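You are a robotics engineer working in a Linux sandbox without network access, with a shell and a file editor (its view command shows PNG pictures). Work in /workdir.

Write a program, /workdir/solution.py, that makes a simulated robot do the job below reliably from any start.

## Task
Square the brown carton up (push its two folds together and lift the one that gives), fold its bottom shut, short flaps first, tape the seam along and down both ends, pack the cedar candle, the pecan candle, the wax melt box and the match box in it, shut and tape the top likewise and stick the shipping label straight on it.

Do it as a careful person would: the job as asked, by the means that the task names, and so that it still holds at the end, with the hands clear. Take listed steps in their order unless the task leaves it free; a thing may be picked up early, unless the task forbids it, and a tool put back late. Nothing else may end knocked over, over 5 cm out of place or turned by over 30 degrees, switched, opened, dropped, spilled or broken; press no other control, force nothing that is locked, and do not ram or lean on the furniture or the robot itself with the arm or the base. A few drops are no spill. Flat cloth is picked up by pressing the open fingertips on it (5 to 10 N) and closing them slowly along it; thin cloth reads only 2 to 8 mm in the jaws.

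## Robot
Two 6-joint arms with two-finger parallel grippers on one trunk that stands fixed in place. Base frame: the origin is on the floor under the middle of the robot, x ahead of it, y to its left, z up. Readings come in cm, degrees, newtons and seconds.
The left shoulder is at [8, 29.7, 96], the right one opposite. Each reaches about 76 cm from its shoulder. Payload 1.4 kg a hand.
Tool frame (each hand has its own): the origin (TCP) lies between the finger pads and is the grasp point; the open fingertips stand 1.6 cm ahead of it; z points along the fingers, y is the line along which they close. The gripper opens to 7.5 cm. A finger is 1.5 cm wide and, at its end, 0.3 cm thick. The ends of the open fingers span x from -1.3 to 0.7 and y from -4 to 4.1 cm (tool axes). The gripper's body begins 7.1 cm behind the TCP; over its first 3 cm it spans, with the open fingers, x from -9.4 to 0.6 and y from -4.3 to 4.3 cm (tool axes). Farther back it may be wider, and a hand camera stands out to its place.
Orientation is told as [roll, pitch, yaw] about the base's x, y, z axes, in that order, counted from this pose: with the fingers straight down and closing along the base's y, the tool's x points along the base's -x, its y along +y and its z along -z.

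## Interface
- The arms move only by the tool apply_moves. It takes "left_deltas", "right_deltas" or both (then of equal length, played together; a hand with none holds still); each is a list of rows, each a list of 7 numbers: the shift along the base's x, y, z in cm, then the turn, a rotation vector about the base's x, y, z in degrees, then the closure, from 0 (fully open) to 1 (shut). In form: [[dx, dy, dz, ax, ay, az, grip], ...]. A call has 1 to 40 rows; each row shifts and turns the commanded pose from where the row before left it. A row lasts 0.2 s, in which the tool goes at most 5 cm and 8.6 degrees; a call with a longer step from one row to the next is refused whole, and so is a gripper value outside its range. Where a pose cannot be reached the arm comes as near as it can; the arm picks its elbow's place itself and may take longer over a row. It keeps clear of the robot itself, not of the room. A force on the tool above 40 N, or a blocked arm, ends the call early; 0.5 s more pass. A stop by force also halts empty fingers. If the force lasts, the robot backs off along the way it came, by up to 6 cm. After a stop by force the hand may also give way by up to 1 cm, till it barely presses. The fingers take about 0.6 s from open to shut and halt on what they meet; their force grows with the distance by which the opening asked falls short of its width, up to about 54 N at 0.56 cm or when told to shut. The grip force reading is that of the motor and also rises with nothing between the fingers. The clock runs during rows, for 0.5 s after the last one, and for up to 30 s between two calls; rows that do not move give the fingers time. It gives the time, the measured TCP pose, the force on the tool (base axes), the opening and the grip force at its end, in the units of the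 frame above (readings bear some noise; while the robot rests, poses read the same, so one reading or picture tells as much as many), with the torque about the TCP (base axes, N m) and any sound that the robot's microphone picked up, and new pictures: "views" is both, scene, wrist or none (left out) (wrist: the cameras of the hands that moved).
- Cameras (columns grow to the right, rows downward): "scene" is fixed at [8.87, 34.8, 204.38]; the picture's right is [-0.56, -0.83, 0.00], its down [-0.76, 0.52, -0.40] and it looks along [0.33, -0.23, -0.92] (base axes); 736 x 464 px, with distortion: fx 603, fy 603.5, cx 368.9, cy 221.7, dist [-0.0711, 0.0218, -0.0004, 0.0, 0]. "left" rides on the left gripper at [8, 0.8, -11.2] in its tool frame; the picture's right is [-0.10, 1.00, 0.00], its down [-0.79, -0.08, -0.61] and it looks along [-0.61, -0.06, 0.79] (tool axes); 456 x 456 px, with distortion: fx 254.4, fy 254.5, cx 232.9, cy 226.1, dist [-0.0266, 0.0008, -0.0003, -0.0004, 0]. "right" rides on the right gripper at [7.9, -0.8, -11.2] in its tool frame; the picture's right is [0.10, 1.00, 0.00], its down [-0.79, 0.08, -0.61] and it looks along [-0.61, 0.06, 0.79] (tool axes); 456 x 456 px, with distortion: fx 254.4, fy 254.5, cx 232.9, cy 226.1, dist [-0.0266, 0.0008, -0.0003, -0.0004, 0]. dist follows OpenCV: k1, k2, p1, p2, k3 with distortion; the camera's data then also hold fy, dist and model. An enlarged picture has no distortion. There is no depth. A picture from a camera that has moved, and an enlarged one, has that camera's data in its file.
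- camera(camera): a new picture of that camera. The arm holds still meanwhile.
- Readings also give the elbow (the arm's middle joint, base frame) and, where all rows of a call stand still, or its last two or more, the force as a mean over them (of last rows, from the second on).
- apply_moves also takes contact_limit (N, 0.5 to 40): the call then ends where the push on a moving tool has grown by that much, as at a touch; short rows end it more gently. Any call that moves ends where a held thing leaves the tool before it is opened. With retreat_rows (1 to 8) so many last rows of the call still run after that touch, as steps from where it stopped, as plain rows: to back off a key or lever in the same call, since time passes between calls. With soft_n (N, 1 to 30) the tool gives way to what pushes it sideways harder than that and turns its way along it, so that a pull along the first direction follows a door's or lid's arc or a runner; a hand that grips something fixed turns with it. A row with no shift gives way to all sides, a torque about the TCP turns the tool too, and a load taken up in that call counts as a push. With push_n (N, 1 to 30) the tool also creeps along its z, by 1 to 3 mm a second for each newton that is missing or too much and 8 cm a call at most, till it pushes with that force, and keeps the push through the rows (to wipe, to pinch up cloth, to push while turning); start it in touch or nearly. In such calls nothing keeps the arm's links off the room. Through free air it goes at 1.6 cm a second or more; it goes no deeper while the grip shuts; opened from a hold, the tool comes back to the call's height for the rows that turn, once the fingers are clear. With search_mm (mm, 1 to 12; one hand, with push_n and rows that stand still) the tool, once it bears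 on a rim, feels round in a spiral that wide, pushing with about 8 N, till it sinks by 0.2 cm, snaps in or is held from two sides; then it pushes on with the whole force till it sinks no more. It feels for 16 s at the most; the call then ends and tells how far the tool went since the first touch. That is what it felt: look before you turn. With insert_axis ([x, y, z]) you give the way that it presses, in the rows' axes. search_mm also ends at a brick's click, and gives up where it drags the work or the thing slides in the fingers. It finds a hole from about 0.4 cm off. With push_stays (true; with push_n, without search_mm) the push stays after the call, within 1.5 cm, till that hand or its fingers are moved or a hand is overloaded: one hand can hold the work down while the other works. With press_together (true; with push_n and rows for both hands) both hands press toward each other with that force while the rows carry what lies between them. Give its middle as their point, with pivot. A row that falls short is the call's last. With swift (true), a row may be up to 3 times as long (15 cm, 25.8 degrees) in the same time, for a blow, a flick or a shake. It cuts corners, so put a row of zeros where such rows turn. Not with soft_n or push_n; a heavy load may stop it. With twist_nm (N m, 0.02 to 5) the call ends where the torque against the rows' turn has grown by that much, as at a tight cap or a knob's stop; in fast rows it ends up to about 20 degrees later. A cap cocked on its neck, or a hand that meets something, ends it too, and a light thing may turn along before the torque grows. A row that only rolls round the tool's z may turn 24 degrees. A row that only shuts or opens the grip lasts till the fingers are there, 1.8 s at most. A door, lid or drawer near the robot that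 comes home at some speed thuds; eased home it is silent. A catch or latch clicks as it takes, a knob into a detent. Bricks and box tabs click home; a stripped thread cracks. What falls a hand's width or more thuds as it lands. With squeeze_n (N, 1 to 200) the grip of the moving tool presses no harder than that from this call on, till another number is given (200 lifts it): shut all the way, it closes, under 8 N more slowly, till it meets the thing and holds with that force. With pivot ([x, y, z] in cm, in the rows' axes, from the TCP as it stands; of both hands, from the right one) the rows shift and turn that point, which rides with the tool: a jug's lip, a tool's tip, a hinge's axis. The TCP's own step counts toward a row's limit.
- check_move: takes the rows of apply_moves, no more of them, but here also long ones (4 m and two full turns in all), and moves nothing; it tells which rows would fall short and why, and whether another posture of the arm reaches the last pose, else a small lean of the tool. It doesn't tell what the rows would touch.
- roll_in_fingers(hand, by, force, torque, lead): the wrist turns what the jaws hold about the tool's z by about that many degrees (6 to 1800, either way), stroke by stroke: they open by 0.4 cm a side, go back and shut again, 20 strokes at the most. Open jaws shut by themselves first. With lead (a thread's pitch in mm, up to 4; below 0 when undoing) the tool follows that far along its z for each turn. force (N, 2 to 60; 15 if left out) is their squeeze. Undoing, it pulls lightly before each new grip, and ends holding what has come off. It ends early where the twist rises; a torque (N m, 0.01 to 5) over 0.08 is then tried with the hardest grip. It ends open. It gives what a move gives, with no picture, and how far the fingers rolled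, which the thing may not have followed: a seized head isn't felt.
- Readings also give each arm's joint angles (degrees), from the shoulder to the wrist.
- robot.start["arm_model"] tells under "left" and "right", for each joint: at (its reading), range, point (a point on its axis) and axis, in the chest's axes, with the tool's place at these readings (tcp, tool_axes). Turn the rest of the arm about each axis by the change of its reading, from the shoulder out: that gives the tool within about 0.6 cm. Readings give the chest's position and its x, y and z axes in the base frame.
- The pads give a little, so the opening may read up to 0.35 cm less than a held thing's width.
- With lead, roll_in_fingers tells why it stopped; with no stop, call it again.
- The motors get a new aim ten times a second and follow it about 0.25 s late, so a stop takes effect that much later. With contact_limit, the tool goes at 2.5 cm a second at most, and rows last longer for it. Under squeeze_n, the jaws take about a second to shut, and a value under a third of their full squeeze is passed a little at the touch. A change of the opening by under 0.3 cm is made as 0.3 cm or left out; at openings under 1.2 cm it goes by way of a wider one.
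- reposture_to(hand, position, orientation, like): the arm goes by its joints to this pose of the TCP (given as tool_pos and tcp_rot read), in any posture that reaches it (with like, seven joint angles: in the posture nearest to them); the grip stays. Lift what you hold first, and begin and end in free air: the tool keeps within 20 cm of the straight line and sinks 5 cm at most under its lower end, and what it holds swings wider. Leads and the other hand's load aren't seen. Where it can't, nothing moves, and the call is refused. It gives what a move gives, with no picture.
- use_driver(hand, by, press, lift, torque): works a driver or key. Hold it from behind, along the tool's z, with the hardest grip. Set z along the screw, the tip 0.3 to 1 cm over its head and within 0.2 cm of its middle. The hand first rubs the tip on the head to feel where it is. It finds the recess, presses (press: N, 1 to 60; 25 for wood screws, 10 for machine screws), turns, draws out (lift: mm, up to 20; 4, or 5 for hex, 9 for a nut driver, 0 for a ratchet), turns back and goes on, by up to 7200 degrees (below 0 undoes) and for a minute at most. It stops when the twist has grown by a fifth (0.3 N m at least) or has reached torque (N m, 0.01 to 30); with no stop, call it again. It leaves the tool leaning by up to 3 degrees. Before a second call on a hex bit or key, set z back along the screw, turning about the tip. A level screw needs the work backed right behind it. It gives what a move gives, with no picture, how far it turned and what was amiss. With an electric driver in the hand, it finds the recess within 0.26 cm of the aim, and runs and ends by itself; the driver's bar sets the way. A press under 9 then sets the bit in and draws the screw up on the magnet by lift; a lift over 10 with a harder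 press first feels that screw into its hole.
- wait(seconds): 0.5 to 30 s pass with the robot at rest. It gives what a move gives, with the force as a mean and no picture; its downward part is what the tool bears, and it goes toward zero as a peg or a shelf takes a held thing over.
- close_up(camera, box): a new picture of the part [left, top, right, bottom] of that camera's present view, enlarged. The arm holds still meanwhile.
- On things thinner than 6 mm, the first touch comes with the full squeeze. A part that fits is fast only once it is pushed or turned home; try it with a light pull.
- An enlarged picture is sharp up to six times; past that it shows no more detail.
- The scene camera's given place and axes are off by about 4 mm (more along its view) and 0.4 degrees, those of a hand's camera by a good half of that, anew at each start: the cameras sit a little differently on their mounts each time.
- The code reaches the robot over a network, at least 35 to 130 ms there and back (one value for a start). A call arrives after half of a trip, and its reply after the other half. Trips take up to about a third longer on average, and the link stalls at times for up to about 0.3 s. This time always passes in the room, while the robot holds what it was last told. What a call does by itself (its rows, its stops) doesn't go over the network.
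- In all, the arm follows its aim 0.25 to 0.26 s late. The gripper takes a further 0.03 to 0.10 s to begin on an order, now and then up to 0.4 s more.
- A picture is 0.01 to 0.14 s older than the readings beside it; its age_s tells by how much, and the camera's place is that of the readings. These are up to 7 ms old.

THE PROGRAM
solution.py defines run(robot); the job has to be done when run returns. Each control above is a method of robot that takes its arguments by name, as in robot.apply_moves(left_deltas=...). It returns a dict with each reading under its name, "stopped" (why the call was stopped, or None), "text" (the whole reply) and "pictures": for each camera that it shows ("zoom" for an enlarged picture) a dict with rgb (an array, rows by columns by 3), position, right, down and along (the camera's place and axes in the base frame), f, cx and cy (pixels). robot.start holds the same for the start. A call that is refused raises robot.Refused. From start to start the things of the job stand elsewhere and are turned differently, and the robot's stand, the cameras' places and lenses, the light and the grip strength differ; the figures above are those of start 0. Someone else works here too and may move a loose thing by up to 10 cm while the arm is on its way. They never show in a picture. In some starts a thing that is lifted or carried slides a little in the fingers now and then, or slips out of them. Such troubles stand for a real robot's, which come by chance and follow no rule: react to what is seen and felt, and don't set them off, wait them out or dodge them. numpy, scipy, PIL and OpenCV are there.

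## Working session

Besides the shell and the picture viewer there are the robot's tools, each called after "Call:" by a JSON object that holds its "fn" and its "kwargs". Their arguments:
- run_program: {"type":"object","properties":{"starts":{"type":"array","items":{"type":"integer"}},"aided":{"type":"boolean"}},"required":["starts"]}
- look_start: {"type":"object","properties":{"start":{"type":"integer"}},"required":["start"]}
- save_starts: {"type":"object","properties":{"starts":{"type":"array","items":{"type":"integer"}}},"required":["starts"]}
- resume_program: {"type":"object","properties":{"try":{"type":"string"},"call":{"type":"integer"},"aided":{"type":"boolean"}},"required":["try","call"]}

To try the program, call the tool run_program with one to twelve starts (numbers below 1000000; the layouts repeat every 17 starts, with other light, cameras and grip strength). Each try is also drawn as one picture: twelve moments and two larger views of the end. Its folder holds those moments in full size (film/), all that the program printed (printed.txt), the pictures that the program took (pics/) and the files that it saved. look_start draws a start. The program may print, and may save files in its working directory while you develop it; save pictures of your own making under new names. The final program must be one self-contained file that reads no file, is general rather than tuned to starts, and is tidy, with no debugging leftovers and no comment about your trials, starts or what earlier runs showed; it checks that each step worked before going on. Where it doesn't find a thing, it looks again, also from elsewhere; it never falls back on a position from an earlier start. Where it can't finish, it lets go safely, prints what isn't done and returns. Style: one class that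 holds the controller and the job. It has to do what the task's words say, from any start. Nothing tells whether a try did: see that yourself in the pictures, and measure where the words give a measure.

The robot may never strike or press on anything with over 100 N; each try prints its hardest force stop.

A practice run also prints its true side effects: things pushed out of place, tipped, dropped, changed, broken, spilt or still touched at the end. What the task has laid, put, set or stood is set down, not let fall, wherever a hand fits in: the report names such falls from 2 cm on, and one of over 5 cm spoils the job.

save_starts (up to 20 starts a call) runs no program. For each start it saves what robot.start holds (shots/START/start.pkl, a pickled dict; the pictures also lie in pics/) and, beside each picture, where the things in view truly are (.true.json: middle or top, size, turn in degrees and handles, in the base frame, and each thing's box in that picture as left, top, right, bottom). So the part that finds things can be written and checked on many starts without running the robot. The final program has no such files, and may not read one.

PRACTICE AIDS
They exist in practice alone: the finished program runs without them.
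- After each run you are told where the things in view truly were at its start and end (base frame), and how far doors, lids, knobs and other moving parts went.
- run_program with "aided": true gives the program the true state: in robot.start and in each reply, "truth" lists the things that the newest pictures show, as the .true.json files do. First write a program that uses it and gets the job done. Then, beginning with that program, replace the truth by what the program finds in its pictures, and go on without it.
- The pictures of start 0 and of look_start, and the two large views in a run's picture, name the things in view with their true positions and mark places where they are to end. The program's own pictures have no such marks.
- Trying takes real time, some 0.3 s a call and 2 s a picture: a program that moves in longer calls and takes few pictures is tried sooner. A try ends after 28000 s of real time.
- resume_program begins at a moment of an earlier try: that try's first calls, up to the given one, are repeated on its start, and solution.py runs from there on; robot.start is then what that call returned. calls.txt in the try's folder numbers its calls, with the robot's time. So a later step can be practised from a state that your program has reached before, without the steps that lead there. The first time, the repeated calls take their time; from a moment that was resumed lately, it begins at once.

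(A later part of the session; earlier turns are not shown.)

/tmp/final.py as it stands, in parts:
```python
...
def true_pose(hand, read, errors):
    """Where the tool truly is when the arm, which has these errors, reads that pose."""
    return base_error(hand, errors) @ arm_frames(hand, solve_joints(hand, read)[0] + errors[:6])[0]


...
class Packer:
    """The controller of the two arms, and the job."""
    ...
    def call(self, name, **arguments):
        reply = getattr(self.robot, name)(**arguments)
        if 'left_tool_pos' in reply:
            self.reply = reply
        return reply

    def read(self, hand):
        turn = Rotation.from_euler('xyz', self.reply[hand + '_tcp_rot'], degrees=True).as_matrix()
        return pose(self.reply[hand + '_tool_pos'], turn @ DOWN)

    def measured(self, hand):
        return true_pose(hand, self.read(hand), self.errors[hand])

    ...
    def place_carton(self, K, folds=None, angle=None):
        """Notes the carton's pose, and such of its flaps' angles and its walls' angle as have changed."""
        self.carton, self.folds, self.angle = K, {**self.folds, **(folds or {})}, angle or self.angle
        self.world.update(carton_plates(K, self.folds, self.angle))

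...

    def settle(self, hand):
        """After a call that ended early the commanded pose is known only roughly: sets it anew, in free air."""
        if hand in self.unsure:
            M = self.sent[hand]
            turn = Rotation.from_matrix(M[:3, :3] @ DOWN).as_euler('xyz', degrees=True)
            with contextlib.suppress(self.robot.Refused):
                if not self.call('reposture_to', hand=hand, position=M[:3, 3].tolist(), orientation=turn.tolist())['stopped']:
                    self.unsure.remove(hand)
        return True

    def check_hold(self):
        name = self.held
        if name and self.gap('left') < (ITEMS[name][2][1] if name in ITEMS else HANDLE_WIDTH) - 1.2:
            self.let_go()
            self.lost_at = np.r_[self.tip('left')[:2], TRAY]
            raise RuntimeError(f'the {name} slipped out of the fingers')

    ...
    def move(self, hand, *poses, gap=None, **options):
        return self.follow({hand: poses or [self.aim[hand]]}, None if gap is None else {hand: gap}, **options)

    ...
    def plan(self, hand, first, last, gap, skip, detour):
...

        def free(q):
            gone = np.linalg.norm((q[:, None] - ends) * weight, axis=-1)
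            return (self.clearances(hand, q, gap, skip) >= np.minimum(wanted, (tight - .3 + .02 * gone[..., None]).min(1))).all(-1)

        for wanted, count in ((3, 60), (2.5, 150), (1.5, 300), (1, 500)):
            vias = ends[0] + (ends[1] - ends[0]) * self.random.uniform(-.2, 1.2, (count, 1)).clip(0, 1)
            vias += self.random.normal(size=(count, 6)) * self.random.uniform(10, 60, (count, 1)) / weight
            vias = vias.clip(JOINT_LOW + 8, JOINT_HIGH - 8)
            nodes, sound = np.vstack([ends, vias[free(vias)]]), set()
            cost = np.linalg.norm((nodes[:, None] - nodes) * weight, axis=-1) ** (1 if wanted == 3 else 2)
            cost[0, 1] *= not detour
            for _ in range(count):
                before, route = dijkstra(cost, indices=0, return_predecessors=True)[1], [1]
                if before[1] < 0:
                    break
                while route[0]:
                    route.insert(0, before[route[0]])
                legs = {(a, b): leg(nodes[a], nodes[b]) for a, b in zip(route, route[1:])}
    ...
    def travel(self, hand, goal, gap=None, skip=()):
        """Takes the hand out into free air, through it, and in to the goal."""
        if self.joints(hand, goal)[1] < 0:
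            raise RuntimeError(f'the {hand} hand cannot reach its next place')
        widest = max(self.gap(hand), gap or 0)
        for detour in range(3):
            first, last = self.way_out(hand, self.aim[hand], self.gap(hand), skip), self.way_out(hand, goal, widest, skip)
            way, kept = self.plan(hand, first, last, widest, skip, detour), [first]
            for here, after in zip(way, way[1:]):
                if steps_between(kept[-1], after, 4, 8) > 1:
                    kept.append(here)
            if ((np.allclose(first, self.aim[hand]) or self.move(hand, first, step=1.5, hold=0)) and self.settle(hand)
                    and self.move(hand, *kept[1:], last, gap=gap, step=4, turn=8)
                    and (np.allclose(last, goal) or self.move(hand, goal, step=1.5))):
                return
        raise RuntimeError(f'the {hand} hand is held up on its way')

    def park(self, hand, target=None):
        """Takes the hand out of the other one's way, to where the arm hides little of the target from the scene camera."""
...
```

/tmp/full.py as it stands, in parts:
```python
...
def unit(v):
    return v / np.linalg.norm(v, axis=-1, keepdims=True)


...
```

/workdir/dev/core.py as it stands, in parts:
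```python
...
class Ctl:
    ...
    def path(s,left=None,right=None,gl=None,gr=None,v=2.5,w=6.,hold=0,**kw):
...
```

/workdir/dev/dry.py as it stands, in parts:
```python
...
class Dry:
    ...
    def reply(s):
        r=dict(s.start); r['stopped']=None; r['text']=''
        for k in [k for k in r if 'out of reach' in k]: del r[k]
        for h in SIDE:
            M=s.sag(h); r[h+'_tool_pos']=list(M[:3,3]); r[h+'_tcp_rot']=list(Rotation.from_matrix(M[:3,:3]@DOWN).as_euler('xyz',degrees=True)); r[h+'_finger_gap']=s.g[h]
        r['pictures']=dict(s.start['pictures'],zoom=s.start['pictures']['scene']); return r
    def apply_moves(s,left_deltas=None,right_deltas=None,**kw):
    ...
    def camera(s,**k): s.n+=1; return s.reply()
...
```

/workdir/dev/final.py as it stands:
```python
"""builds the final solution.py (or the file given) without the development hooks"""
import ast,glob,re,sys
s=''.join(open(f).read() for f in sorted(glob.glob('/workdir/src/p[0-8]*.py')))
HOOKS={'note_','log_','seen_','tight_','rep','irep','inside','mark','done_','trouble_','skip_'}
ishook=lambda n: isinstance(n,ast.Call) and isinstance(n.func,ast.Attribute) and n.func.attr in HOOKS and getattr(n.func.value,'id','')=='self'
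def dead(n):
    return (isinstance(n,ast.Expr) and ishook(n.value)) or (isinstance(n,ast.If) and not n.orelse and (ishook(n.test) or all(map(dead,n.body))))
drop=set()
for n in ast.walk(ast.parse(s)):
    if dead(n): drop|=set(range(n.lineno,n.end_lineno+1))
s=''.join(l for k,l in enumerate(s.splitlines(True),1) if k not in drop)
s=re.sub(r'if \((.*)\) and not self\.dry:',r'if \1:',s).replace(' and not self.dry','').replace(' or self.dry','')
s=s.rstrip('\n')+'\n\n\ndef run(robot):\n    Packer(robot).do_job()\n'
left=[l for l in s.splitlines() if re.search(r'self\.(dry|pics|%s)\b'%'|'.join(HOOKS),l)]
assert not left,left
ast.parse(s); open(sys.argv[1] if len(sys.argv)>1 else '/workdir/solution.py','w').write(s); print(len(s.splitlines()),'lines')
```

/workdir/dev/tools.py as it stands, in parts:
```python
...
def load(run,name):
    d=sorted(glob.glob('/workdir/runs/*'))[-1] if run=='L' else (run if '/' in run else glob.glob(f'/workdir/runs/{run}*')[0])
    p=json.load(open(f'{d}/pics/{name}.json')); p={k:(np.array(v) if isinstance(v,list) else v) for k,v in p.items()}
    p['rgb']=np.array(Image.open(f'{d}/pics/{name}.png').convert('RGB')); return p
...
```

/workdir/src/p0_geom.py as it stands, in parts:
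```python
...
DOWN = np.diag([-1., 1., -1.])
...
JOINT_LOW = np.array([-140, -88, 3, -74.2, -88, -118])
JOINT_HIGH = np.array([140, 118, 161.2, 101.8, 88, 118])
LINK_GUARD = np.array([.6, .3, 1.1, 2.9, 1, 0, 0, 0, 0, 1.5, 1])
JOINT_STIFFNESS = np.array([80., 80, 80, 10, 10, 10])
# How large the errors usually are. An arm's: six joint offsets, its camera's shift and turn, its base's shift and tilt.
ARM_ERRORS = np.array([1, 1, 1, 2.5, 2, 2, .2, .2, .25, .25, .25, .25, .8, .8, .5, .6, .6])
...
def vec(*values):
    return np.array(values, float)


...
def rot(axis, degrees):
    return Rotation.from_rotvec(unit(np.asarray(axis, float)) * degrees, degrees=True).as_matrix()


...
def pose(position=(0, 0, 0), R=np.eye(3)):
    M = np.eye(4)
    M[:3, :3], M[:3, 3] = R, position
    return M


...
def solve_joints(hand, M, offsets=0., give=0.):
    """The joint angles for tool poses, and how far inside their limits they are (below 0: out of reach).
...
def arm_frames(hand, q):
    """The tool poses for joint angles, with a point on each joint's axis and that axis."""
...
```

```bash
cd /workdir && cat > solution.py <<'EOF'
import numpy as np
def show(tag, r):
    print(tag, r['left_tool_pos'], r['left_tcp_rot'], r['left_joint angles'], r.get('stopped'), {k: v for k, v in r.items() if 'reach' in k})
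def run(robot):
    r = robot.start
    print(r['text'][:900])
    show('start', r)
    try:
        print([(j['at'], j['range']) for j in r['arm_model']['left']['joints']])
    except Exception as e:
        print('no model', e)
    for d in ((-3, 2, 0), (-3, 2, 0), (0, 0, 3)):
        r = robot.apply_moves(left_deltas=[[*d, 0, 0, 0, 1]] * 2)
        show('move', r)
EOF
python3 - <<'EOF'
import pickle,glob
s=pickle.load(open(sorted(glob.glob('/workdir/shots/*/start.pkl'))[0],'rb'))
print(s['arm_model']['left'])
EOF
cat src/p5_fold.py
```

```text
{'at': [8.16, 2.61, 0.0, 102.89, 74.55, 90.42, 8.16], 'range': [[-148.0, 173.0], [-88.0, 118.0], [0.0, 0.0], [2.0, 175.0], [-88.0, 88.0], [2.0, 178.0], [-118.0, 118.0]], 'point': [[6.0, 30.0, -4.09], [7.98, 29.71, 0.0], [7.98, 29.71, 0.0], [9.17, 29.54, 26.37], [34.12, 25.96, 25.61], [38.03, 25.41, 18.21], [34.12, 25.99, 14.68]], 'axis': [[0.0, 0.0, -1.0], [0.142, 0.9899, 0.0], [0.0, 0.0, 0.0], [0.142, 0.9899, 0.0], [0.142, 0.9899, 0.0], [0.9899, -0.142, -0.0007], [-0.0004, -0.0074, 1.0]], 'slides': [False, False, False, False, False, False, False], 'tcp': [29.73, 26.09, 1.58], 'tool_axes': [[-1.0, 0.0001, -0.0004], [0.0001, 1.0, 0.0074], [0.0004, 0.0074, -1.0]]}

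    # ---- folding the flaps

    def folding_styles(self, flap, angles):
        """For each hand: how much room it has to take this flap through these angles, and in which style."""
        (wall, end), K = flap, self.carton
        half, name = WALLS[wall] / 2 - 2, f'carton {wall} {end}'
        styles = np.array(list(itertools.product(np.linspace(-half, half, 7), range(0, 360, 10), (0, 5, 10), (5, 12, 20), (-20, 0, 20))))
        styles = styles[np.abs(cos(styles[:, 1])) > .45]
        paths = np.stack([palm_pose(K, end, wall, styles, angle) for angle in (angles[0], *angles)], 1)
        paths[:, 0, 2, 3] += 3
        touched = [carton_plates(K, {flap: angle})[name] for angle in (angles[0], *angles)]
        cost = np.abs(styles - (0, 0, 3, 8, 0)) @ (.04, 0, .03, .02, .01) + .6 * sin(styles[:, 1]) ** 2
        scores = {hand: np.minimum(self.rooms(hand, paths, 0, [name], touched, 6)[0], 1.2) - cost for hand in SIDE}
        return {hand: (score.max(), styles[score.argmax()]) for hand, score in scores.items()}

    def fold(self, flap):
        """Lays the fingers flat on a flap's edge and strokes it over, pressing so that the carton stays in place."""
        wall, end = flap
        angles = np.linspace(self.folds.get(flap, 0), 84, 6)
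        palm = lambda angle: palm_pose(self.carton, end, wall, style, angle)
        for _ in self.till_still():
            found = self.folding_styles(flap, angles)
            hand = max(SIDE, key=lambda hand: found[hand][0])
            room, style = found[hand]
            self.log_(f'fold {wall} {hand}', style, [found[hand][0] for hand in SIDE])
            if room < -2:
                raise RuntimeError(f'no room to fold the {wall} flap')
            self.park(OTHER[hand], self.carton[:3, 3])
            self.travel(hand, shifted(palm(angles[0]), 3 * Z), gap=0)
        inward = (self.carton @ flap_frame(wall, end))[:3, 1]
        self.move(hand, shifted(palm(angles[0]), 1.3 * Z), step=1)
        offset = self.lag(hand) * (.7, .7, 0)
        for angle in angles:
            push = WALLS[wall] / LENGTH * np.interp(angle, [0, 20, 60], [13, 14, 9])
            slant = np.interp(angle, [-10, 0, 20, 45, 85], [13, 5, 15, 15, 0])
            at = shifted(palm(angle), offset)
            self.move(hand, loaded(hand, at, push * (inward * sin(slant) - Z * cos(slant)), apply(at, PALM)), step=.6, turn=3)
            self.note_(int(angle), hs=[hand])
        self.move(hand, palm(70), palm(55), shifted(palm(40), 2 * Z), step=1.2)
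        self.see_flap(flap, 46)

    def see_flap(self, flap, expected):
        """Takes the hands out of the view, and sees how far the flap is folded. Nearly level counts as level."""
        self.place_carton(self.carton, {flap: expected})
        self.clear_hands()
        self.carton_moved(flaps=[flap], doubt=3)
        if expected == 90 and self.folds[flap] > 75:
            self.place_carton(self.carton, {flap: 90})

    def crease(self, flap):
        """Pinches a half-folded flap against the inside of its wall, so that it springs back no farther than level."""
        styles = np.array(list(itertools.product(range(-4, 5), range(-35, 36, 7), (-45, -35, -25, -12, 0, 12, 25), (0, 180))))
        for _ in self.till_still():
            paths = [creasing_path(self.carton, flap, style) for style in styles]
            scores = {hand: np.minimum(self.rooms(hand, paths, 4, ('carton left', 'carton right'))[0], 2)
                      - np.abs(styles) @ (.03, .015, .007, 0) for hand in SIDE}
            hand = max(SIDE, key=lambda hand: scores[hand].max() + .3 * (hand == flap[0]))
            if scores[hand].max() < -2:
                raise RuntimeError(f'no room to crease the {flap[0]} flap')
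            above, near, *down, pinched = paths[scores[hand].argmax()]
            self.log_(f'crease {hand}', styles[scores[hand].argmax()], [scores[hand].max() for hand in SIDE])
            self.park(OTHER[hand], self.carton[:3, 3])
            self.travel(hand, above, gap=6)
        self.move(hand, near, step=1.5)
        lag = self.lag(hand)
        for part in down[1:-1], down[-1:]:
            self.move(hand, *(loaded(hand, shifted(M, lag), -5 * Z) for M in part), step=.8)
            # Fingers that sink past the flap's edge would catch behind it.
            lag[2] += np.clip(apply(part[-1], FINGERTIP)[2] - self.tip(hand)[2] - .3, 0, 1.5)
        self.note_('astride', hs=[hand])
        creased = self.tip(hand)[2] < apply(pinched, FINGERTIP)[2] + 2
        if creased:
            squeeze = 25 if flap[1] > 0 else 36
            any(self.move(hand, loaded(hand, shifted(pinched, lag), -5 * Z), gap=0, step=.3, hold=5, squeeze_n=squeeze) for _ in range(3))
            self.note_('pinched', hs=[hand])
            creased = .55 < self.gap(hand) < 2.2
            if self.gap(hand) >= 2.2:
                # The fingers have met something under the flap, but have bent it far down all the same.
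                self.place_carton(self.carton, {flap: 78})
        self.move(hand, shifted(down[-1], lag), gap=6, step=.4)
        self.move(hand, *down[-2::-1], above, step=1.5)
        self.see_flap(flap, 90 if creased else self.folds[flap])

    def fold_shut(self, end):
        """Stands the carton with this end up, and folds that end's flaps in, the short ones first."""
        place, flaps = self.work_place(end), [(wall, end) for wall in (*SIDE, *LONG_WALLS)]
        tries = dict.fromkeys(flaps, 0)
        enough = lambda flap: 35 if flap[0] in LONG_WALLS else np.interp(tries[flap], [2, 4], [80, 52])
        while flap := next((flap for flap in flaps if self.folds.get(flap, 0) <= enough(flap)), None):
            if tries[flap] == 5:
                raise RuntimeError(f'the {flap[0]} flap does not stay folded')
            self.stand_carton(place, 6 if flap[0] != 'left' and tries[flap] < 2 else 2.5 + min(tries[flap], 1))
            tries[flap] += 1
            (self.fold if self.folds.get(flap, 0) <= 35 else self.crease)(flap)
            long_ones_open = all(self.folds.get(long, 0) < 20 for long in flaps[2:])
            if flap[0] in LONG_WALLS and self.folds[flap] <= enough(flap):
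                # A short flap that has sprung back bars the long ones' way.
                for short in flaps[:2]:
                    self.carton_moved(flaps=[short])
                    self.folds[short] -= 8 * long_ones_open
            elif self.folds[flap] < 15 and long_ones_open:
                # A long flap that leans inward bars the short ones' way.
                self.draw_square(self.carton, 20 + 3 * tries[flap])
                self.place_carton(self.carton, dict.fromkeys(flaps[2:], -5))
                self.see_tumbled(self.carton)
```

Call:
{"fn": "resume_program", "kwargs": {"try": "115_start261", "call": 529}}

```text
start 261: the program ran to its end; ended at 1064 s after 3 calls; force stops 0; side effects: none; picture: runs/116_start261/film.png
truly, at the start (base frame, cm): brown carton middle [37.3, 6.3, 76.2], turned -87.0 degrees; cedar candle middle [50.2, 34.3, 78.3], turned -91.0 degrees; brown carton inside top [32.9, 6.0, 83.6], turned -87.0 degrees; pecan candle middle [42.3, 25.4, 78.3], turned -91.0 degrees; wax melt box middle [50.3, 25.3, 77.8], turned -91.0 degrees; match box middle [42.2, 34.5, 77.5], turned -91.0 degrees; shipping label middle [45.6, -27.3, 83.5], turned -60.0 degrees; brown carton back bottom flap middle [29.4, -8.7, 77.1], turned to 0.0 degrees (shut 90.0, open 0.0); brown carton front bottom flap middle [28.6, 5.8, 76.2], turned to 0.0 degrees (shut 90.0, open 0.0); brown carton back wall middle [38.1, -8.2, 77.1], turned to 178.0 degrees (shut 90.0, open 0.0); brown carton left bottom flap middle [28.8, 9.1, 76.8], turned to 0.0 degrees (shut 90.0, open 0.0); brown carton left wall middle [37.2, 9.5, 76.8], turned to 2.0 degrees (shut 90.0, open 0.0); brown carton back top flap middle [46.9, -7.7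, 77.1], turned to 0.0 degrees (shut 90.0, open 0.0); order tray middle [46.2, 29.8, 76.6], turned -91.0 degrees; brown carton front top flap middle [46.1, 6.7, 76.2], turned to 0.0 degrees (shut 90.0, open 0.0); brown carton left top flap middle [45.5, 10.0, 76.8], turned to 0.0 degrees (shut 90.0, open 0.0)
truly, at the end (base frame, cm): brown carton middle [50.5, -6.4, 81.2], turned -143.0 degrees; cedar candle middle [49.3, -3.8, 78.3], turned -132.0 degrees; brown carton inside top [46.0, -0.6, 76.8], turned -143.0 degrees; pecan candle middle [43.7, -3.8, 78.6], turned -100.0 degrees; wax melt box middle [41.7, 2.1, 79.3], turned -143.0 degrees; match box middle [48.6, 5.0, 77.8], turned -163.0 degrees; shipping label middle [45.6, -27.3, 83.5], turned -60.0 degrees; brown carton left top flap middle [54.2, 5.8, 89.6], turned to 0.0 degrees (shut 90.0, open 0.0); leaflet middle [69.1, 7.8, 89.3], turned -86.0 degrees; brown carton front top flap middle [50.6, -6.5, 90.0], turned to -1.5 degrees (shut 90.0, open 0.0); brown carton left wall middle [54.2, 5.8, 81.2], turned to 87.3 degrees (shut 90.0, open 0.0); embosser lever middle [88.3, 9.0, 91.7], turned to -0.0 degrees (shut 0.0, open 32.0); brown carton back top flap middle [41.0, 4.9, 90.0], turned to 1.1 degrees (shut 90.0, open 0.0); brown carton left bottom flap middle [51.4, 3.4, 76.5], turned to 89.8 degrees (shut 90.0, open 0.0); label feeder middle [47.9, -26.0, 79.7], turned -60.0 degrees; brown carton back wall middle [41.0, 5.0, 81.2], turned to 92.7 degrees (shut 90.0, open 0.0)
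truly, parts that move: brown carton back bottom flap turns from 90 (shut) to 0 (open) degrees: 0 at the start, -0.3 to 90.4 on the way, 90.1 at the end; brown carton front bottom flap turns from 90 (shut) to 0 (open) degrees: 0 at the start, 0 to 90.4 on the way, 90 at the end; brown carton back wall turns from 90 (shut) to 0 (open) degrees: 178 at the start, 45 to 178 on the way, 92.7 at the end; brown carton left bottom flap turns from 90 (shut) to 0 (open) degrees: 0 at the start, 0 to 172 on the way, 89.8 at the end; brown carton left wall turns from 90 (shut) to 0 (open) degrees: 2 at the start, 2 to 135 on the way, 87.3 at the end; brown carton back top flap turns from 90 (shut) to 0 (open) degrees: 0 at the start, -1.1 to 5.6 on the way, 1.1 at the end; brown carton front top flap turns from 90 (shut) to 0 (open) degrees: 0 at the start, -3.4 to 7.4 on the way, -1.5 at the end; brown carton left top flap turns from 90 (shut) to 0 (open) degrees: 0 at the start, 0 to 0.1 on the way, 0 at the end
t: 1061.6
left_tool_pos: [65.17, 4.6, 105.73]
left_tcp_rot: [50.8, -72.8, -26.0]
left_wrist_force: [1.6, -1.5, 0.6]
left_wrist_torque: [0.01, -0.04, 0.01]
left_finger_gap: 0.0
left_finger_force: 44.7
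left_joint angles: [36.0, 70.3, 0.0, 7.8, 34.0, 150.2, 5.9]
left_elbow: [27.7, 14.2, 104.91]
right_tool_pos: [26.85, -37.63, 100.98]
right_tcp_rot: [0.3, -19.2, -20.1]
right_wrist_force: [0.1, 0.8, 0.5]
right_wrist_torque: [0.03, 0.03, 0.01]
right_finger_gap: 0.0
right_finger_force: 8.6
right_joint angles: [-20.3, -18.7, 0.0, 113.1, 66.4, 89.7, -0.2]
right_elbow: [-0.09, -27.81, 120.98]
left joints allow a turn about the tool's z of: [0.0, 0.0]
chest position: [-0.01, 0.01, 95.99]
chest axes: [[1.0, 0.0, 0.0], [0.0, 1.0, 0.0], [0.0, 0.0, 1.0]]
stops so far: 1
stopped in row 36 (left hand): the arm was blocked; the commanded pose is now the measured one
start [65.17, 4.6, 105.73] [50.8, -72.8, -26.0] [36.0, 70.3, 0.0, 7.8, 34.0, 150.2, 5.9] stopped in row 36 (left hand): the arm was blocked; the commanded pose is now the measured one {}
no model 'joints'
move [64.94, 4.7, 102.25] [53.1, -67.0, -28.2] [36.0, 72.9, 0.0, 7.6, 37.6, 150.2, 6.2] None {'left hand out of reach, approached as far as the arm can': 'row 1 (row 1: joint 3 at its end (1 is at the shoulder); short by 3.3 cm and 0.0 degrees)'}
move [64.91, 4.71, 102.21] [53.0, -66.9, -28.1] [36.0, 72.9, 0.0, 7.6, 37.8, 150.2, 6.3] None {'left hand out of reach, approached as far as the arm can': 'row 1 (row 1: joint 3 at its end (1 is at the shoulder); short by 3.6 cm and 0.0 degrees)'}
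move [64.84, 4.8, 105.02] [51.9, -70.4, -27.0] [36.0, 70.4, 0.0, 7.8, 36.4, 150.3, 6.1] None {'left hand out of reach, approached as far as the arm can': 'row 1 (row 1: the arm is stretched; short by 1.8 cm and 0.0 degrees)'}
```

```bash
cd /workdir && python3 - <<'EOF'
p='src/p0_geom.py'; s=open(p).read()
s=s.replace("""JOINT_HIGH = np.array([140, 118, 161.2, 101.8, 88, 118])
""","""JOINT_HIGH = np.array([140, 118, 161.2, 101.8, 88, 118])
# What the elbow reads when the arm is straight, and a bend that keeps it well away from there.
STRAIGHT_ELBOW, BENT_ELBOW = 13.8, 35.
""")
open(p,'w').write(s)
p='src/p1_ctl.py'; s=open(p).read()
old=s[s.index("    def settle(self, hand):"):s.index("    def check_hold(self):")]
new='''    def reposture(self, hand, M, **options):
        """Takes the arm by its joints to where it reads M."""
        turn = Rotation.from_matrix(M[:3, :3] @ DOWN).as_euler('xyz', degrees=True)
        with contextlib.suppress(self.robot.Refused):
            if not self.call('reposture_to', hand=hand, position=M[:3, 3].tolist(), orientation=turn.tolist(), **options)['stopped']:
                self.sent[hand] = M
                self.unsure.discard(hand)

    def settle(self, hand):
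        """After a call that ended early the commanded pose is known only roughly: sets it anew, in free air."""
        if hand in self.unsure:
            self.reposture(hand, self.sent[hand])
        return True

    def bend_elbow(self, hand):
        """Draws the arm in a little if its elbow has swung past straight, from where no move of the tool brings it back."""
        joints = vec(*self.reply[hand + '_joint angles'])
        bend = joints[3] - STRAIGHT_ELBOW
        if bend < 5:
            q = solve_joints(hand, self.read(hand))[0]
            M = arm_frames(hand, q + (BENT_ELBOW - q[2]) * vec(0, -.5, 1, -.5, 0, 0))[0]
            self.reposture(hand, M, like=(joints + (BENT_ELBOW - bend) * vec(0, -.5, 0, 1, -.5, 0, 0)).tolist())
            self.aim[hand] = self.measured(hand)

'''
s=s.replace(old,new)
s=s.replace("""            vias = vias.clip(JOINT_LOW + 8, JOINT_HIGH - 8)
""","""            vias = vias.clip(JOINT_LOW + 8, JOINT_HIGH - 8)
            vias[:, 2] = vias[:, 2].clip(BENT_ELBOW)
""")
s=s.replace("""        for detour in range(3):
            first, last""","""        for detour in range(3):
            self.bend_elbow(hand)
            first, last""")
open(p,'w').write(s)
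EOF
diff -r src bak/src_115 | head -70; cat dev/dall.sh; ls dev; grep -n "joint\|class Dry" -r dev/dry*.py | head; nproc
python3 dev/final.py && python3 dev/lint.py solution.py && cp solution.py /tmp/final_candidate.py && cat >> solution.py <<'EOF'


def run(robot):
    start = dict(robot.start)
    start['pictures'] = {c: robot.camera(camera=c)['pictures'][c] for c in ('scene', 'left', 'right')}
    class R:
        Refused = robot.Refused
        def __getattr__(s, n):
            def f(**a):
                r = getattr(robot, n)(**a)
                print(n, r.get('left_tool_pos'), r.get('left_joint angles'), r.get('stopped'), {k: v for k, v in r.items() if 'reach' in k})
                return r
            return f
    r = R(); r.start = start
    c = Packer(r)
    c.closure = dict(left=1., right=1.)
    c.place_carton(pose((45.8, -.7, 81.2), rot(Z, 37)))
    c.park('left', c.carton[:3, 3])
    print('parked')
EOF
```

```text
diff -r src/p0_geom.py bak/src_115/p0_geom.py
31,32d30
< # What the elbow reads when the arm is straight, and a bend that keeps it well away from there.
< STRAIGHT_ELBOW, BENT_ELBOW = 13.8, 35.
diff -r src/p1_ctl.py bak/src_115/p1_ctl.py
103,110d102
<     def reposture(self, hand, M, **options):
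<         """Takes the arm by its joints to where it reads M."""
<         turn = Rotation.from_matrix(M[:3, :3] @ DOWN).as_euler('xyz', degrees=True)
<         with contextlib.suppress(self.robot.Refused):
<             if not self.call('reposture_to', hand=hand, position=M[:3, 3].tolist(), orientation=turn.tolist(), **options)['stopped']:
<                 self.sent[hand] = M
<                 self.unsure.discard(hand)
< 
114c106,110
<             self.reposture(hand, self.sent[hand])
---
>             M = self.sent[hand]
>             turn = Rotation.from_matrix(M[:3, :3] @ DOWN).as_euler('xyz', degrees=True)
>             with contextlib.suppress(self.robot.Refused):
>                 if not self.call('reposture_to', hand=hand, position=M[:3, 3].tolist(), orientation=turn.tolist())['stopped']:
>                     self.unsure.remove(hand)
117,126d112
<     def bend_elbow(self, hand):
<         """Draws the arm in a little if its elbow has swung past straight, from where no move of the tool brings it back."""
<         joints = vec(*self.reply[hand + '_joint angles'])
<         bend = joints[3] - STRAIGHT_ELBOW
<         if bend < 5:
<             q = solve_joints(hand, self.read(hand))[0]
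<             M = arm_frames(hand, q + (BENT_ELBOW - q[2]) * vec(0, -.5, 1, -.5, 0, 0))[0]
<             self.reposture(hand, M, like=(joints + (BENT_ELBOW - bend) * vec(0, -.5, 0, 1, -.5, 0, 0)).tolist())
<             self.aim[hand] = self.measured(hand)
< 
214d199
<             vias[:, 2] = vias[:, 2].clip(BENT_ELBOW)
240d224
<             self.bend_elbow(hand)
#!/bin/bash
cp /workdir/solution.py /tmp/full.py
export OMP_NUM_THREADS=1 OPENBLAS_NUM_THREADS=1 SOL=/tmp/full.py
echo ${@:-$(seq 0 16)} | tr ' ' '\n' | xargs -P2 -I{} sh -c 'python3 /workdir/dev/dry.py {} -v > /tmp/d{}.txt 2>&1'
FL.pkl
T0.pkl
T1.pkl
T10.pkl
T11.pkl
T12.pkl
T13.pkl
T14.pkl
T15.pkl
T16.pkl
T2.pkl
T3.pkl
T4.pkl
T5.pkl
T6.pkl
T7.pkl
T8.pkl
T9.pkl
W.pkl
au.py
b.sh
board.png
cal.py
cal2.py
cal3.py
cal4.py
cal5.py
cal6.py
cl.py
core.py
cr.py
cuts.py
cuts2.py
d.sh
dall.sh
dev_old.py
dry.py
dsum.sh
e1.py
e10.py
e11.py
e12.py
e13.py
e14.py
e15.py
e16.py
e17.py
e18.py
e19.py
e2.py
e20.py
e21.py
e22.py
e23.py
e24.py
e3.py
e4.py
e5.py
e6.py
e7.py
e8.py
e9.py
e_five.py
e_flare.py
e_flip.py
e_open.py
e_slid.py
e_stuck.py
ed.py
ends.py
f1.py
f10.py
f2.py
f3.py
f4.py
f5.py
f6.py
f7.py
f8.py
f9.py
fik.py
final.py
fl.py
fl2.py
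flapset.py
flaptest.py
flip.py
flips.py
fo.py
full.py
g.py
g1.py
g2.py
g3.py
g4.py
g5.py
g6.py
gripset.py
gripshow.py
griptest.py
gun.png
h1.py
l1.py
l2.py
l3.py
l4.py
labels.pkl
lean.py
lean2.py
lean3.py
lh.py
lib.py
lint.py
m0.png
m12.png
m6.png
mkset.py
mkset2.py
mont.py
near.py
o.png
o1.png
o2.png
o2.py
o3.py
op.py
p3_pin.bak
part.py
pics.py
pk.py
pk2.py
pk3.py
pk4.py
pk5.py
pk6.py
probe.py
probe2.py
replay.py
rl.py
s2.py
s3.py
s4.py
s5.py
set.pkl
set080.pkl
shear.py
show.py
sk.py
snaps.py
srch.py
strips.py
strips2.py
strips3.py
stuck.py
t.py
tf.py
tools.py
top.py
top2.py
tp.py
tr.py
v1.py
v2.py
w1.py
5:class Dry:
30:            Q={h:solve_joints(h,s.sag(h)) for h in SIDE}; B={h:c.balls(h,solve_joints(h,true_pose(h,s.sag(h),c.errors[h]))[0],s.g[h]) for h in SIDE}
2
2555 lines
unused in spot {'self'}
unused in best {'self'}
unused in fold_pose {'self'}
unused in pinch_pose {'self'}
unused in attempt {'self'}
undefined attrs set() unread set()
long lines 0 140
```

Call:
{"fn": "resume_program", "kwargs": {"try": "115_start261", "call": 529}}

```text
start 261: the program crashed; ended at 1074 s after 12 calls; force stops 0; side effects: none; picture: runs/117_start261/film.png
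truly, at the start (base frame, cm): brown carton middle [37.3, 6.3, 76.2], turned -87.0 degrees; cedar candle middle [50.2, 34.3, 78.3], turned -91.0 degrees; brown carton inside top [32.9, 6.0, 83.6], turned -87.0 degrees; pecan candle middle [42.3, 25.4, 78.3], turned -91.0 degrees; wax melt box middle [50.3, 25.3, 77.8], turned -91.0 degrees; match box middle [42.2, 34.5, 77.5], turned -91.0 degrees; shipping label middle [45.6, -27.3, 83.5], turned -60.0 degrees; brown carton back bottom flap middle [29.4, -8.7, 77.1], turned to 0.0 degrees (shut 90.0, open 0.0); brown carton front bottom flap middle [28.6, 5.8, 76.2], turned to 0.0 degrees (shut 90.0, open 0.0); brown carton back wall middle [38.1, -8.2, 77.1], turned to 178.0 degrees (shut 90.0, open 0.0); brown carton left bottom flap middle [28.8, 9.1, 76.8], turned to 0.0 degrees (shut 90.0, open 0.0); brown carton left wall middle [37.2, 9.5, 76.8], turned to 2.0 degrees (shut 90.0, open 0.0); brown carton back top flap middle [46.9, -7.7, 77.1], turned to 0.0 degrees (shut 90.0, open 0.0); order tray middle [46.2, 29.8, 76.6], turned -91.0 degrees; brown carton front top flap middle [46.1, 6.7, 76.2], turned to 0.0 degrees (shut 90.0, open 0.0); brown carton left top flap middle [45.5, 10.0, 76.8], turned to 0.0 degrees (shut 90.0, open 0.0)
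truly, at the end (base frame, cm): brown carton middle [50.5, -6.4, 81.2], turned -143.0 degrees; cedar candle middle [49.3, -3.8, 78.3], turned -132.0 degrees; brown carton inside top [46.0, -0.5, 76.8], turned -143.0 degrees; pecan candle middle [43.7, -3.8, 78.6], turned -100.0 degrees; wax melt box middle [41.7, 2.1, 79.3], turned -143.0 degrees; match box middle [48.6, 5.0, 77.8], turned -163.0 degrees; shipping label middle [45.6, -27.3, 83.5], turned -60.0 degrees; red tape gun middle [37.7, 57.0, 79.0], turned -40.0 degrees; folded booklet middle [61.0, 58.0, 76.1], turned 5.0 degrees; label feeder middle [47.9, -26.0, 79.7], turned -60.0 degrees; order tray middle [46.2, 29.9, 76.6], turned -91.0 degrees; brown carton right top flap middle [37.2, -7.3, 89.6], turned to -1.4 degrees (shut 90.0, open 0.0); teal t-shirt middle [39.0, 68.9, 78.9], its own corners (two of the hem, then the upper outer ends) [[35.9, 67.8, 76.8], [38.5, 67.1, 76.1], [45.0, 60.4, 76.1], [36.4, 78.9, 76.2]], the middle of its top edge [43.5, 70.6, 76.2], 21% lying open; brown carton right wall middle [37.3, -7.2, 81.2], turned to 87.3 degrees (shut 90.0, open 0.0); folded booklet middle [60.0, 75.0, 76.1], turned -6.0 degrees; brown carton front top flap middle [50.6, -6.5, 90.0], turned to -1.4 degrees (shut 90.0, open 0.0)
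truly, parts that move: brown carton back bottom flap turns from 90 (shut) to 0 (open) degrees: 0 at the start, 0 to 90.1 on the way, 90.1 at the end; brown carton front bottom flap turns from 90 (shut) to 0 (open) degrees: 0 at the start, 0 to 90 on the way, 90 at the end; brown carton back wall turns from 90 (shut) to 0 (open) degrees: 178 at the start, 92.7 to 178 on the way, 92.7 at the end; brown carton left bottom flap turns from 90 (shut) to 0 (open) degrees: 0 at the start, 0 to 89.8 on the way, 89.8 at the end; brown carton left wall turns from 90 (shut) to 0 (open) degrees: 2 at the start, 2 to 87.3 on the way, 87.3 at the end; brown carton back top flap turns from 90 (shut) to 0 (open) degrees: 0 at the start, -0.3 to 1.1 on the way, -0.3 at the end; brown carton front top flap turns from 90 (shut) to 0 (open) degrees: 0 at the start, -1.5 to 0 on the way, -1.4 at the end; brown carton left top flap turns from 90 (shut) to 0 (open) degrees: 0 at the start, 0 to 0 on the way, 0 at the end
reposture_to [63.73, 5.53, 102.32] [36.0, 71.5, 0.0, 7.6, 44.5, 150.8, 10.8] None {}
apply_moves [62.69, 5.98, 100.73] [36.2, 72.1, 0.0, 7.6, 49.8, 150.9, 11.5] None {}
apply_moves [62.84, 8.1, 99.83] [34.1, 72.0, 0.0, 7.6, 53.9, 148.6, 11.6] None {'left hand out of reach, approached as far as the arm can': 'row 2 (row 2: joint 3 at its end (1 is at the shoulder); short by 4.2 cm and 3.0 degrees)'}
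reposture_to [60.93, 9.14, 96.91] [34.2, 73.5, 0.0, 7.6, 63.0, 148.9, 15.9] None {}
apply_moves [60.29, 9.73, 94.95] [34.1, 75.3, 0.0, 7.6, 65.7, 148.9, 15.3] None {}
apply_moves [61.14, 13.47, 96.27] [29.4, 72.4, 0.0, 7.7, 68.4, 143.1, 14.0] None {'left hand out of reach, approached as far as the arm can': 'row 2 (row 2: joint 3 at its end (1 is at the shoulder); short by 3.9 cm and 4.0 degrees)'}
reposture_to [58.89, 14.45, 93.7] [29.5, 74.5, 0.0, 7.6, 76.5, 143.1, 17.2] None {}
apply_moves [56.52, 15.19, 92.82] [30.0, 75.1, 0.0, 7.6, 84.3, 143.0, 19.3] None {}
apply_moves [54.46, 45.85, 103.76] [-16.6, 57.8, 0.0, 4.3, 88.9, 94.5, -0.6] stopped in row 14 (left hand): the arm was blocked; the commanded pose is now the measured one {}
Traceback (most recent call last):
  File "solution.py", line 2573, in run
    c.park('left', c.carton[:3, 3])
    ~~~~~~^^^^^^^^^^^^^^^^^^^^^^^^^
  File "solution.py", line 1162, in park
    self.travel(hand, goal)
    ~~~~~~~~~~~^^^^^^^^^^^^
  File "solution.py", line 1149, in travel
    raise RuntimeError(f'the {hand} hand is held up on its way')
RuntimeError: the left hand is held up on its way
```

```bash
cd /workdir && cat dev/dry.py | cut -c1-220; cat dev/dsum.sh; python3 - <<'EOF'
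import pickle,glob,numpy as np
# how straight the elbows have been at the ends of calls in earlier tries, and the reading's offset
import sys; sys.path.insert(0,'/tmp'); import final_candidate as F
from scipy.spatial.transform import Rotation
lo=[];off=[]
for f in sorted(glob.glob('/workdir/runs/*/replies.pkl'))[-25:]:
    L=[r for r in pickle.load(open(f,'rb')) if 'left_joint angles' in r]
    if not L: continue
    lo.append(tuple(min(r[h+'_joint angles'][3] for r in L) for h in ('left','right')))
    assert all('right_joint angles' in r and 'left_tool_pos' in r for r in L)
    assert all('left_joint angles' in r for r in pickle.load(open(f,'rb')) if 'left_tool_pos' in r)
    for r in L[::40]:
        for h in 'left','right':
            M=F.pose(r[h+'_tool_pos'],Rotation.from_euler('xyz',r[h+'_tcp_rot'],degrees=True).as_matrix()@F.DOWN)
            off.append(r[h+'_joint angles'][3]-F.solve_joints(h,M)[0][2])
print(lo); print(np.percentile(off,[0,5,50,95,100]))
EOF
```

```text
#!/usr/bin/env python3
"""kinematic dry run of solution.py: dry.py START | dry.py RUN:CALL [-v]"""
import io,contextlib,os,sys
exec(open('/workdir/dev/lib.py').read())
class Dry:
    class Refused(Exception): pass
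    def __init__(s,arg):
        i=s.layout=int(arg)%17; s.start=pickle.load(open(f'/workdir/shots/{i}/start.pkl','rb')); s.start['truth']=list(truth_of(i).values())
        if 'STATE' in ns:
            import base64,zlib; st=pickle.loads(zlib.decompress(base64.b85decode(ns['STATE']))); s.start.update(st['reply']); s.start['truth']=list(st['now'].values())
        s.n=0; s.msg=[]; s.ctl=None
        s.M={h:pose(s.start[h+'_tool_pos'],rpy(*s.start[h+'_tcp_rot'])) for h in SIDE}; s.g={h:s.start[h+'_finger_gap'] for h in SIDE}
        if 'STATE' in ns: s.M=dict(st['sent'])
    def sag(s,h):
        w,p=s.ctl.weight[h]; return loaded(h,s.M[h],-w*Z,apply(s.M[h],p)) if w else s.M[h]
    def reply(s):
        r=dict(s.start); r['stopped']=None; r['text']=''
        for k in [k for k in r if 'out of reach' in k]: del r[k]
        for h in SIDE:
            M=s.sag(h); r[h+'_tool_pos']=list(M[:3,3]); r[h+'_tcp_rot']=list(Rotation.from_matrix(M[:3,:3]@DOWN).as_euler('xyz',degrees=True)); r[h+'_finger_gap']=s.g[h]
        r['pictures']=dict(s.start['pictures'],zoom=s.start['pictures']['scene']); return r
    def apply_moves(s,left_deltas=None,right_deltas=None,**kw):
        s.n+=1; D={h:d for h,d in zip(SIDE,(left_deltas,right_deltas)) if d}; W={}; c=s.ctl
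        def w(k,v,lim):
            if v<lim: W[k]=min(W.get(k,99),round(float(v),1))
        for i in range(len(next(iter(D.values())))):
            for h,d in D.items():
                r=d[i]; assert np.linalg.norm(r[:3])<=5 and np.linalg.norm(r[3:6])<=8.6
                s.M[h]=pose(s.M[h][:3,3]+r[:3],Rotation.from_rotvec(r[3:6],degrees=True).as_matrix()@s.M[h][:3,:3]); s.g[h]=7.5*(1-r[6])
            Q={h:solve_joints(h,s.sag(h)) for h in SIDE}; B={h:c.balls(h,solve_joints(h,true_pose(h,s.sag(h),c.errors[h]))[0],s.g[h]) for h in SIDE}
            for h in D:
                q,m=Q[h]; w(f'{h[0]}:j{np.minimum(q-JOINT_LOW,JOINT_HIGH-q).argmin()}',m,4)
                for k,b in c.world.items(): w(f'{h[0]}:{k}',box_gap(B[h],b),-.5 if k=='robot' else 1.5 if k=='mast' else float(os.environ.get("LIM",.5)))
            w('arms',arm_gap(B['left'],B['right']),1.5)
        if W: s.msg.append(f'{c.n+1}:'+' '.join(f'{k}={v}' for k,v in W.items()))
        return s.reply()
    def camera(s,**k): s.n+=1; return s.reply()
    close_up=wait=camera
if __name__=='__main__':
    os.chdir('/tmp'); ns={}; exec(open(os.environ.get('SOL','/workdir/solution.py')).read(),ns)
    d=Dry(sys.argv[1])
    try:
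        with contextlib.redirect_stdout(sys.stdout if '-v' in sys.argv else io.StringIO()): ns['run'](d)
    finally: print(' | '.join(d.msg) or 'clear', f'({d.n} calls)')
for i in ${@:-$(seq 0 16)}; do echo "$i $(cat /tmp/d$i.txt | tr '\n' ' ' | grep -a -o '<\(stances\|reach the\|open the\|hold\|draw\|work\)[^>]*>\|Could not[^.]*\|Error.*\|real [0-9]*' | tr '\n' ' ' | sed -e 's/ the carton//g;s/ the folds//g;s/ 76.0//g;s/ 88.4//g;s/stances/st/g;s/ square: \[\]//g' | cut -c1-420)"; done
[(32.3, 51.4), (34.6, 48.8), (34.3, 60.3), (36.4, 66.0), (60.5, 92.5), (34.6, 65.1), (30.2, 94.4), (46.3, 113.8), (71.9, 70.3), (54.6, 55.9), (43.2, 52.4), (74.2, 57.6), (44.6, 50.9), (57.7, 46.2), (44.9, 52.4), (59.3, 56.2), (65.9, 70.8), (74.6, 69.3), (82.7, 61.6), (63.2, 78.2), (63.4, 38.4), (74.2, 57.4), (45.5, 52.4), (47.4, 115.7), (34.7, 67.7)]
[13.61171427 13.67329997 13.7720078  13.85405978 14.09248012]
```

```bash
cd /workdir && cp /tmp/final_candidate.py solution.py && cat >> solution.py <<'EOF'


def run(robot):
    r = robot.start
    def show(tag, r):
        print(tag, r['t'], r['left_tool_pos'], r['left_joint angles'], r.get('stopped'), [v for k, v in r.items() if 'reach' in k]); return r
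    def read(r): return pose(r['left_tool_pos'], Rotation.from_euler('xyz', r['left_tcp_rot'], degrees=True).as_matrix() @ DOWN)
    def bent(r, e, up=0):
        j = vec(*r['left_joint angles']); q = solve_joints('left', read(r))[0]
        M = arm_frames('left', q + (e - q[2]) * vec(0, -.5, 1, -.5, 0, 0) - vec(0, up, 0, -up, 0, 0))[0]
        like = j + (e - j[3] + 13.8) * vec(0, -.5, 0, 1, -.5, 0, 0) - vec(0, up, 0, 0, -up, 0, 0)
        print('goal', M[:3, 3].round(1), like.round(0))
        try:
            r = show('rep', robot.reposture_to(hand='left', position=M[:3, 3].tolist(), like=like.tolist(),
                     orientation=Rotation.from_matrix(M[:3, :3] @ DOWN).as_euler('xyz', degrees=True).tolist()))
            print([l for l in r['text'].split('\n') if not l.startswith(('left_', 'right_', 'chest', 't:'))])
        except robot.Refused as x: print('refused', x)
        return r
    q = solve_joints('left', read(r))[0]; P = arm_frames('left', q)[1]; out = unit(P[3] - P[1])
    for d in (.1, .3, .6):
        r = show('out', robot.apply_moves(left_deltas=[[*(d * out), 0, 0, 0, 1]] + [[0, 0, 0, 0, 0, 0, 1]] * 4))
    r = bent(r, 35)
    if r['left_joint angles'][3] < 20:
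        r = bent(r, 90, 10)
EOF
```

```text
(no output)
```

Call:
{"fn": "resume_program", "kwargs": {"try": "115_start261", "call": 529}}

```text
start 261: the program ran to its end; ended at 1068 s after 5 calls; force stops 0; side effects: none; picture: runs/118_start261/film.png
truly, at the start (base frame, cm): brown carton middle [37.3, 6.3, 76.2], turned -87.0 degrees; cedar candle middle [50.2, 34.3, 78.3], turned -91.0 degrees; brown carton inside top [32.9, 6.0, 83.6], turned -87.0 degrees; pecan candle middle [42.3, 25.4, 78.3], turned -91.0 degrees; wax melt box middle [50.3, 25.3, 77.8], turned -91.0 degrees; match box middle [42.2, 34.5, 77.5], turned -91.0 degrees; shipping label middle [45.6, -27.3, 83.5], turned -60.0 degrees; brown carton back bottom flap middle [29.4, -8.7, 77.1], turned to 0.0 degrees (shut 90.0, open 0.0); brown carton front bottom flap middle [28.6, 5.8, 76.2], turned to 0.0 degrees (shut 90.0, open 0.0); brown carton back wall middle [38.1, -8.2, 77.1], turned to 178.0 degrees (shut 90.0, open 0.0); brown carton left bottom flap middle [28.8, 9.1, 76.8], turned to 0.0 degrees (shut 90.0, open 0.0); brown carton left wall middle [37.2, 9.5, 76.8], turned to 2.0 degrees (shut 90.0, open 0.0); brown carton back top flap middle [46.9, -7.7, 77.1], turned to 0.0 degrees (shut 90.0, open 0.0); order tray middle [46.2, 29.8, 76.6], turned -91.0 degrees; brown carton front top flap middle [46.1, 6.7, 76.2], turned to 0.0 degrees (shut 90.0, open 0.0); brown carton left top flap middle [45.5, 10.0, 76.8], turned to 0.0 degrees (shut 90.0, open 0.0)
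truly, at the end (base frame, cm): brown carton middle [50.5, -6.4, 81.2], turned -143.0 degrees; cedar candle middle [49.3, -3.8, 78.3], turned -132.0 degrees; brown carton inside top [46.0, -0.6, 76.8], turned -143.0 degrees; pecan candle middle [43.7, -3.8, 78.6], turned -100.0 degrees; wax melt box middle [41.7, 2.1, 79.3], turned -143.0 degrees; match box middle [48.6, 5.0, 77.8], turned -163.0 degrees; shipping label middle [45.6, -27.3, 83.5], turned -60.0 degrees; brown carton left top flap middle [54.2, 5.8, 89.6], turned to 0.0 degrees (shut 90.0, open 0.0); leaflet middle [69.1, 7.8, 89.3], turned -86.0 degrees; brown carton front top flap middle [50.6, -6.5, 90.0], turned to -1.5 degrees (shut 90.0, open 0.0); brown carton left wall middle [54.2, 5.8, 81.2], turned to 87.3 degrees (shut 90.0, open 0.0); brown carton back top flap middle [41.0, 4.9, 90.0], turned to 1.1 degrees (shut 90.0, open 0.0); embosser lever middle [88.3, 9.0, 91.7], turned to -0.0 degrees (shut 0.0, open 32.0); brown carton left bottom flap middle [51.4, 3.4, 76.5], turned to 89.8 degrees (shut 90.0, open 0.0); brown carton back wall middle [41.0, 5.0, 81.2], turned to 92.7 degrees (shut 90.0, open 0.0); brown carton front bottom flap middle [48.3, -3.5, 76.2], turned to 90.0 degrees (shut 90.0, open 0.0)
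truly, parts that move: brown carton back bottom flap turns from 90 (shut) to 0 (open) degrees: 0 at the start, 0 to 0 on the way, 0 at the end; brown carton front bottom flap turns from 90 (shut) to 0 (open) degrees: 0 at the start, 0 to 90 on the way, 90 at the end; brown carton back wall turns from 90 (shut) to 0 (open) degrees: 178 at the start, 92.7 to 178 on the way, 92.7 at the end; brown carton left bottom flap turns from 90 (shut) to 0 (open) degrees: 0 at the start, 0 to 89.8 on the way, 89.8 at the end; brown carton left wall turns from 90 (shut) to 0 (open) degrees: 2 at the start, 2 to 87.3 on the way, 87.3 at the end; brown carton back top flap turns from 90 (shut) to 0 (open) degrees: 0 at the start, 0 to 1.1 on the way, 1.1 at the end; brown carton front top flap turns from 90 (shut) to 0 (open) degrees: 0 at the start, -1.5 to 0 on the way, -1.5 at the end; brown carton left top flap turns from 90 (shut) to 0 (open) degrees: 0 at the start, 0 to 0 on the way, 0 at the end
out 1063.1 [65.31, 4.51, 104.96] [36.0, 70.3, 0.0, 9.4, 33.3, 150.2, 5.9] None []
out 1064.7 [65.45, 4.38, 104.11] [36.0, 70.1, 0.0, 11.3, 32.2, 150.1, 6.2] None []
out 1065.5 [65.45, 4.38, 104.11] [36.0, 70.1, 0.0, 11.3, 32.2, 150.1, 6.2] None ['row 1 (row 1: the arm is stretched; short by 0.8 cm and 0.0 degrees)']
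goal [ 63.6   5.7 103.6] [ 36.  51.   0.  49.  13. 150.   6.]
rep 1066.6 [63.83, 5.47, 101.71] [36.0, 72.1, 0.0, 7.5, 44.5, 150.6, 10.9] None []
['stops so far: 1']
goal [ 49.9  15.6 102.7] [ 36.  14.   0. 104.   6. 151.  11.]
rep 1068.0 [63.4, 5.72, 101.26] [36.0, 72.1, 0.0, 7.5, 46.8, 150.8, 12.1] None []
['stops so far: 1']
```

```bash
cd /workdir && python3 - <<'EOF'
p='src/p1_ctl.py'; s=open(p).read(); o=open('bak/src_115/p1_ctl.py').read()
old=s[s.index("    def reposture(self"):s.index("    def check_hold(self):")]
new=o[o.index("    def settle(self, hand):"):o.index("    def check_hold(self):")]+'''    def bend_elbow(self, hand):
        """Brings back an elbow that has swung past straight. It comes along when the stretched arm's hand dips."""
        if self.reply[hand + '_joint angles'][3] < STRAIGHT_ELBOW:
            q, draw_in = self.joints(hand, self.measured(hand))[0], vec(0, -.5, 1, -.5, 0, 0)
            dip = min(45, JOINT_HIGH[3] - 10 - q[3])
            steps = [q - q[2] * draw_in, vec(0, -dip / 4, 0, dip, 0, 0), BENT_ELBOW * draw_in]
            way = [true_pose(hand, M, self.errors[hand]) for M in arm_frames(hand, np.cumsum(steps, axis=0))[0]]
            self.move(hand, *way, step=4, turn=8)

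'''
new=new.replace("q, draw_in = self.joints(hand, self.measured(hand))[0],","q, draw_in = solve_joints(hand, self.read(hand))[0],")
new=new.replace("""            steps = [q - q[2] * draw_in, vec(0, -dip / 4, 0, dip, 0, 0), BENT_ELBOW * draw_in]
""","""            steps = [q - q[2] * draw_in, *[vec(0, -dip / 20, 0, dip / 5, 0, 0)] * 5, *[BENT_ELBOW / 2 * draw_in] * 2]
""")
s=s.replace(old,new)
open(p,'w').write(s)
EOF
python3 dev/final.py && cp solution.py /tmp/final_candidate.py && cat >> solution.py <<'EOF'


def run(robot):
    start = dict(robot.start)
    start['pictures'] = {c: robot.camera(camera=c)['pictures'][c] for c in ('scene', 'left', 'right')}
    class R:
        Refused = robot.Refused
        def __getattr__(s, n):
            def f(**a):
                r = getattr(robot, n)(**a)
                print(n, r.get('left_tool_pos'), r.get('left_joint angles'), r.get('stopped'), [v for k, v in r.items() if 'reach' in k])
                return r
            return f
    r = R(); r.start = start
    c = Packer(r)
    c.closure = dict(left=1., right=1.)
    c.place_carton(pose((45.8, -.7, 81.2), rot(Z, 37)))
    try: c.park('left', c.carton[:3, 3]); print('parked')
    except RuntimeError as e: print(e)
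EOF
```

```text
2550 lines
```

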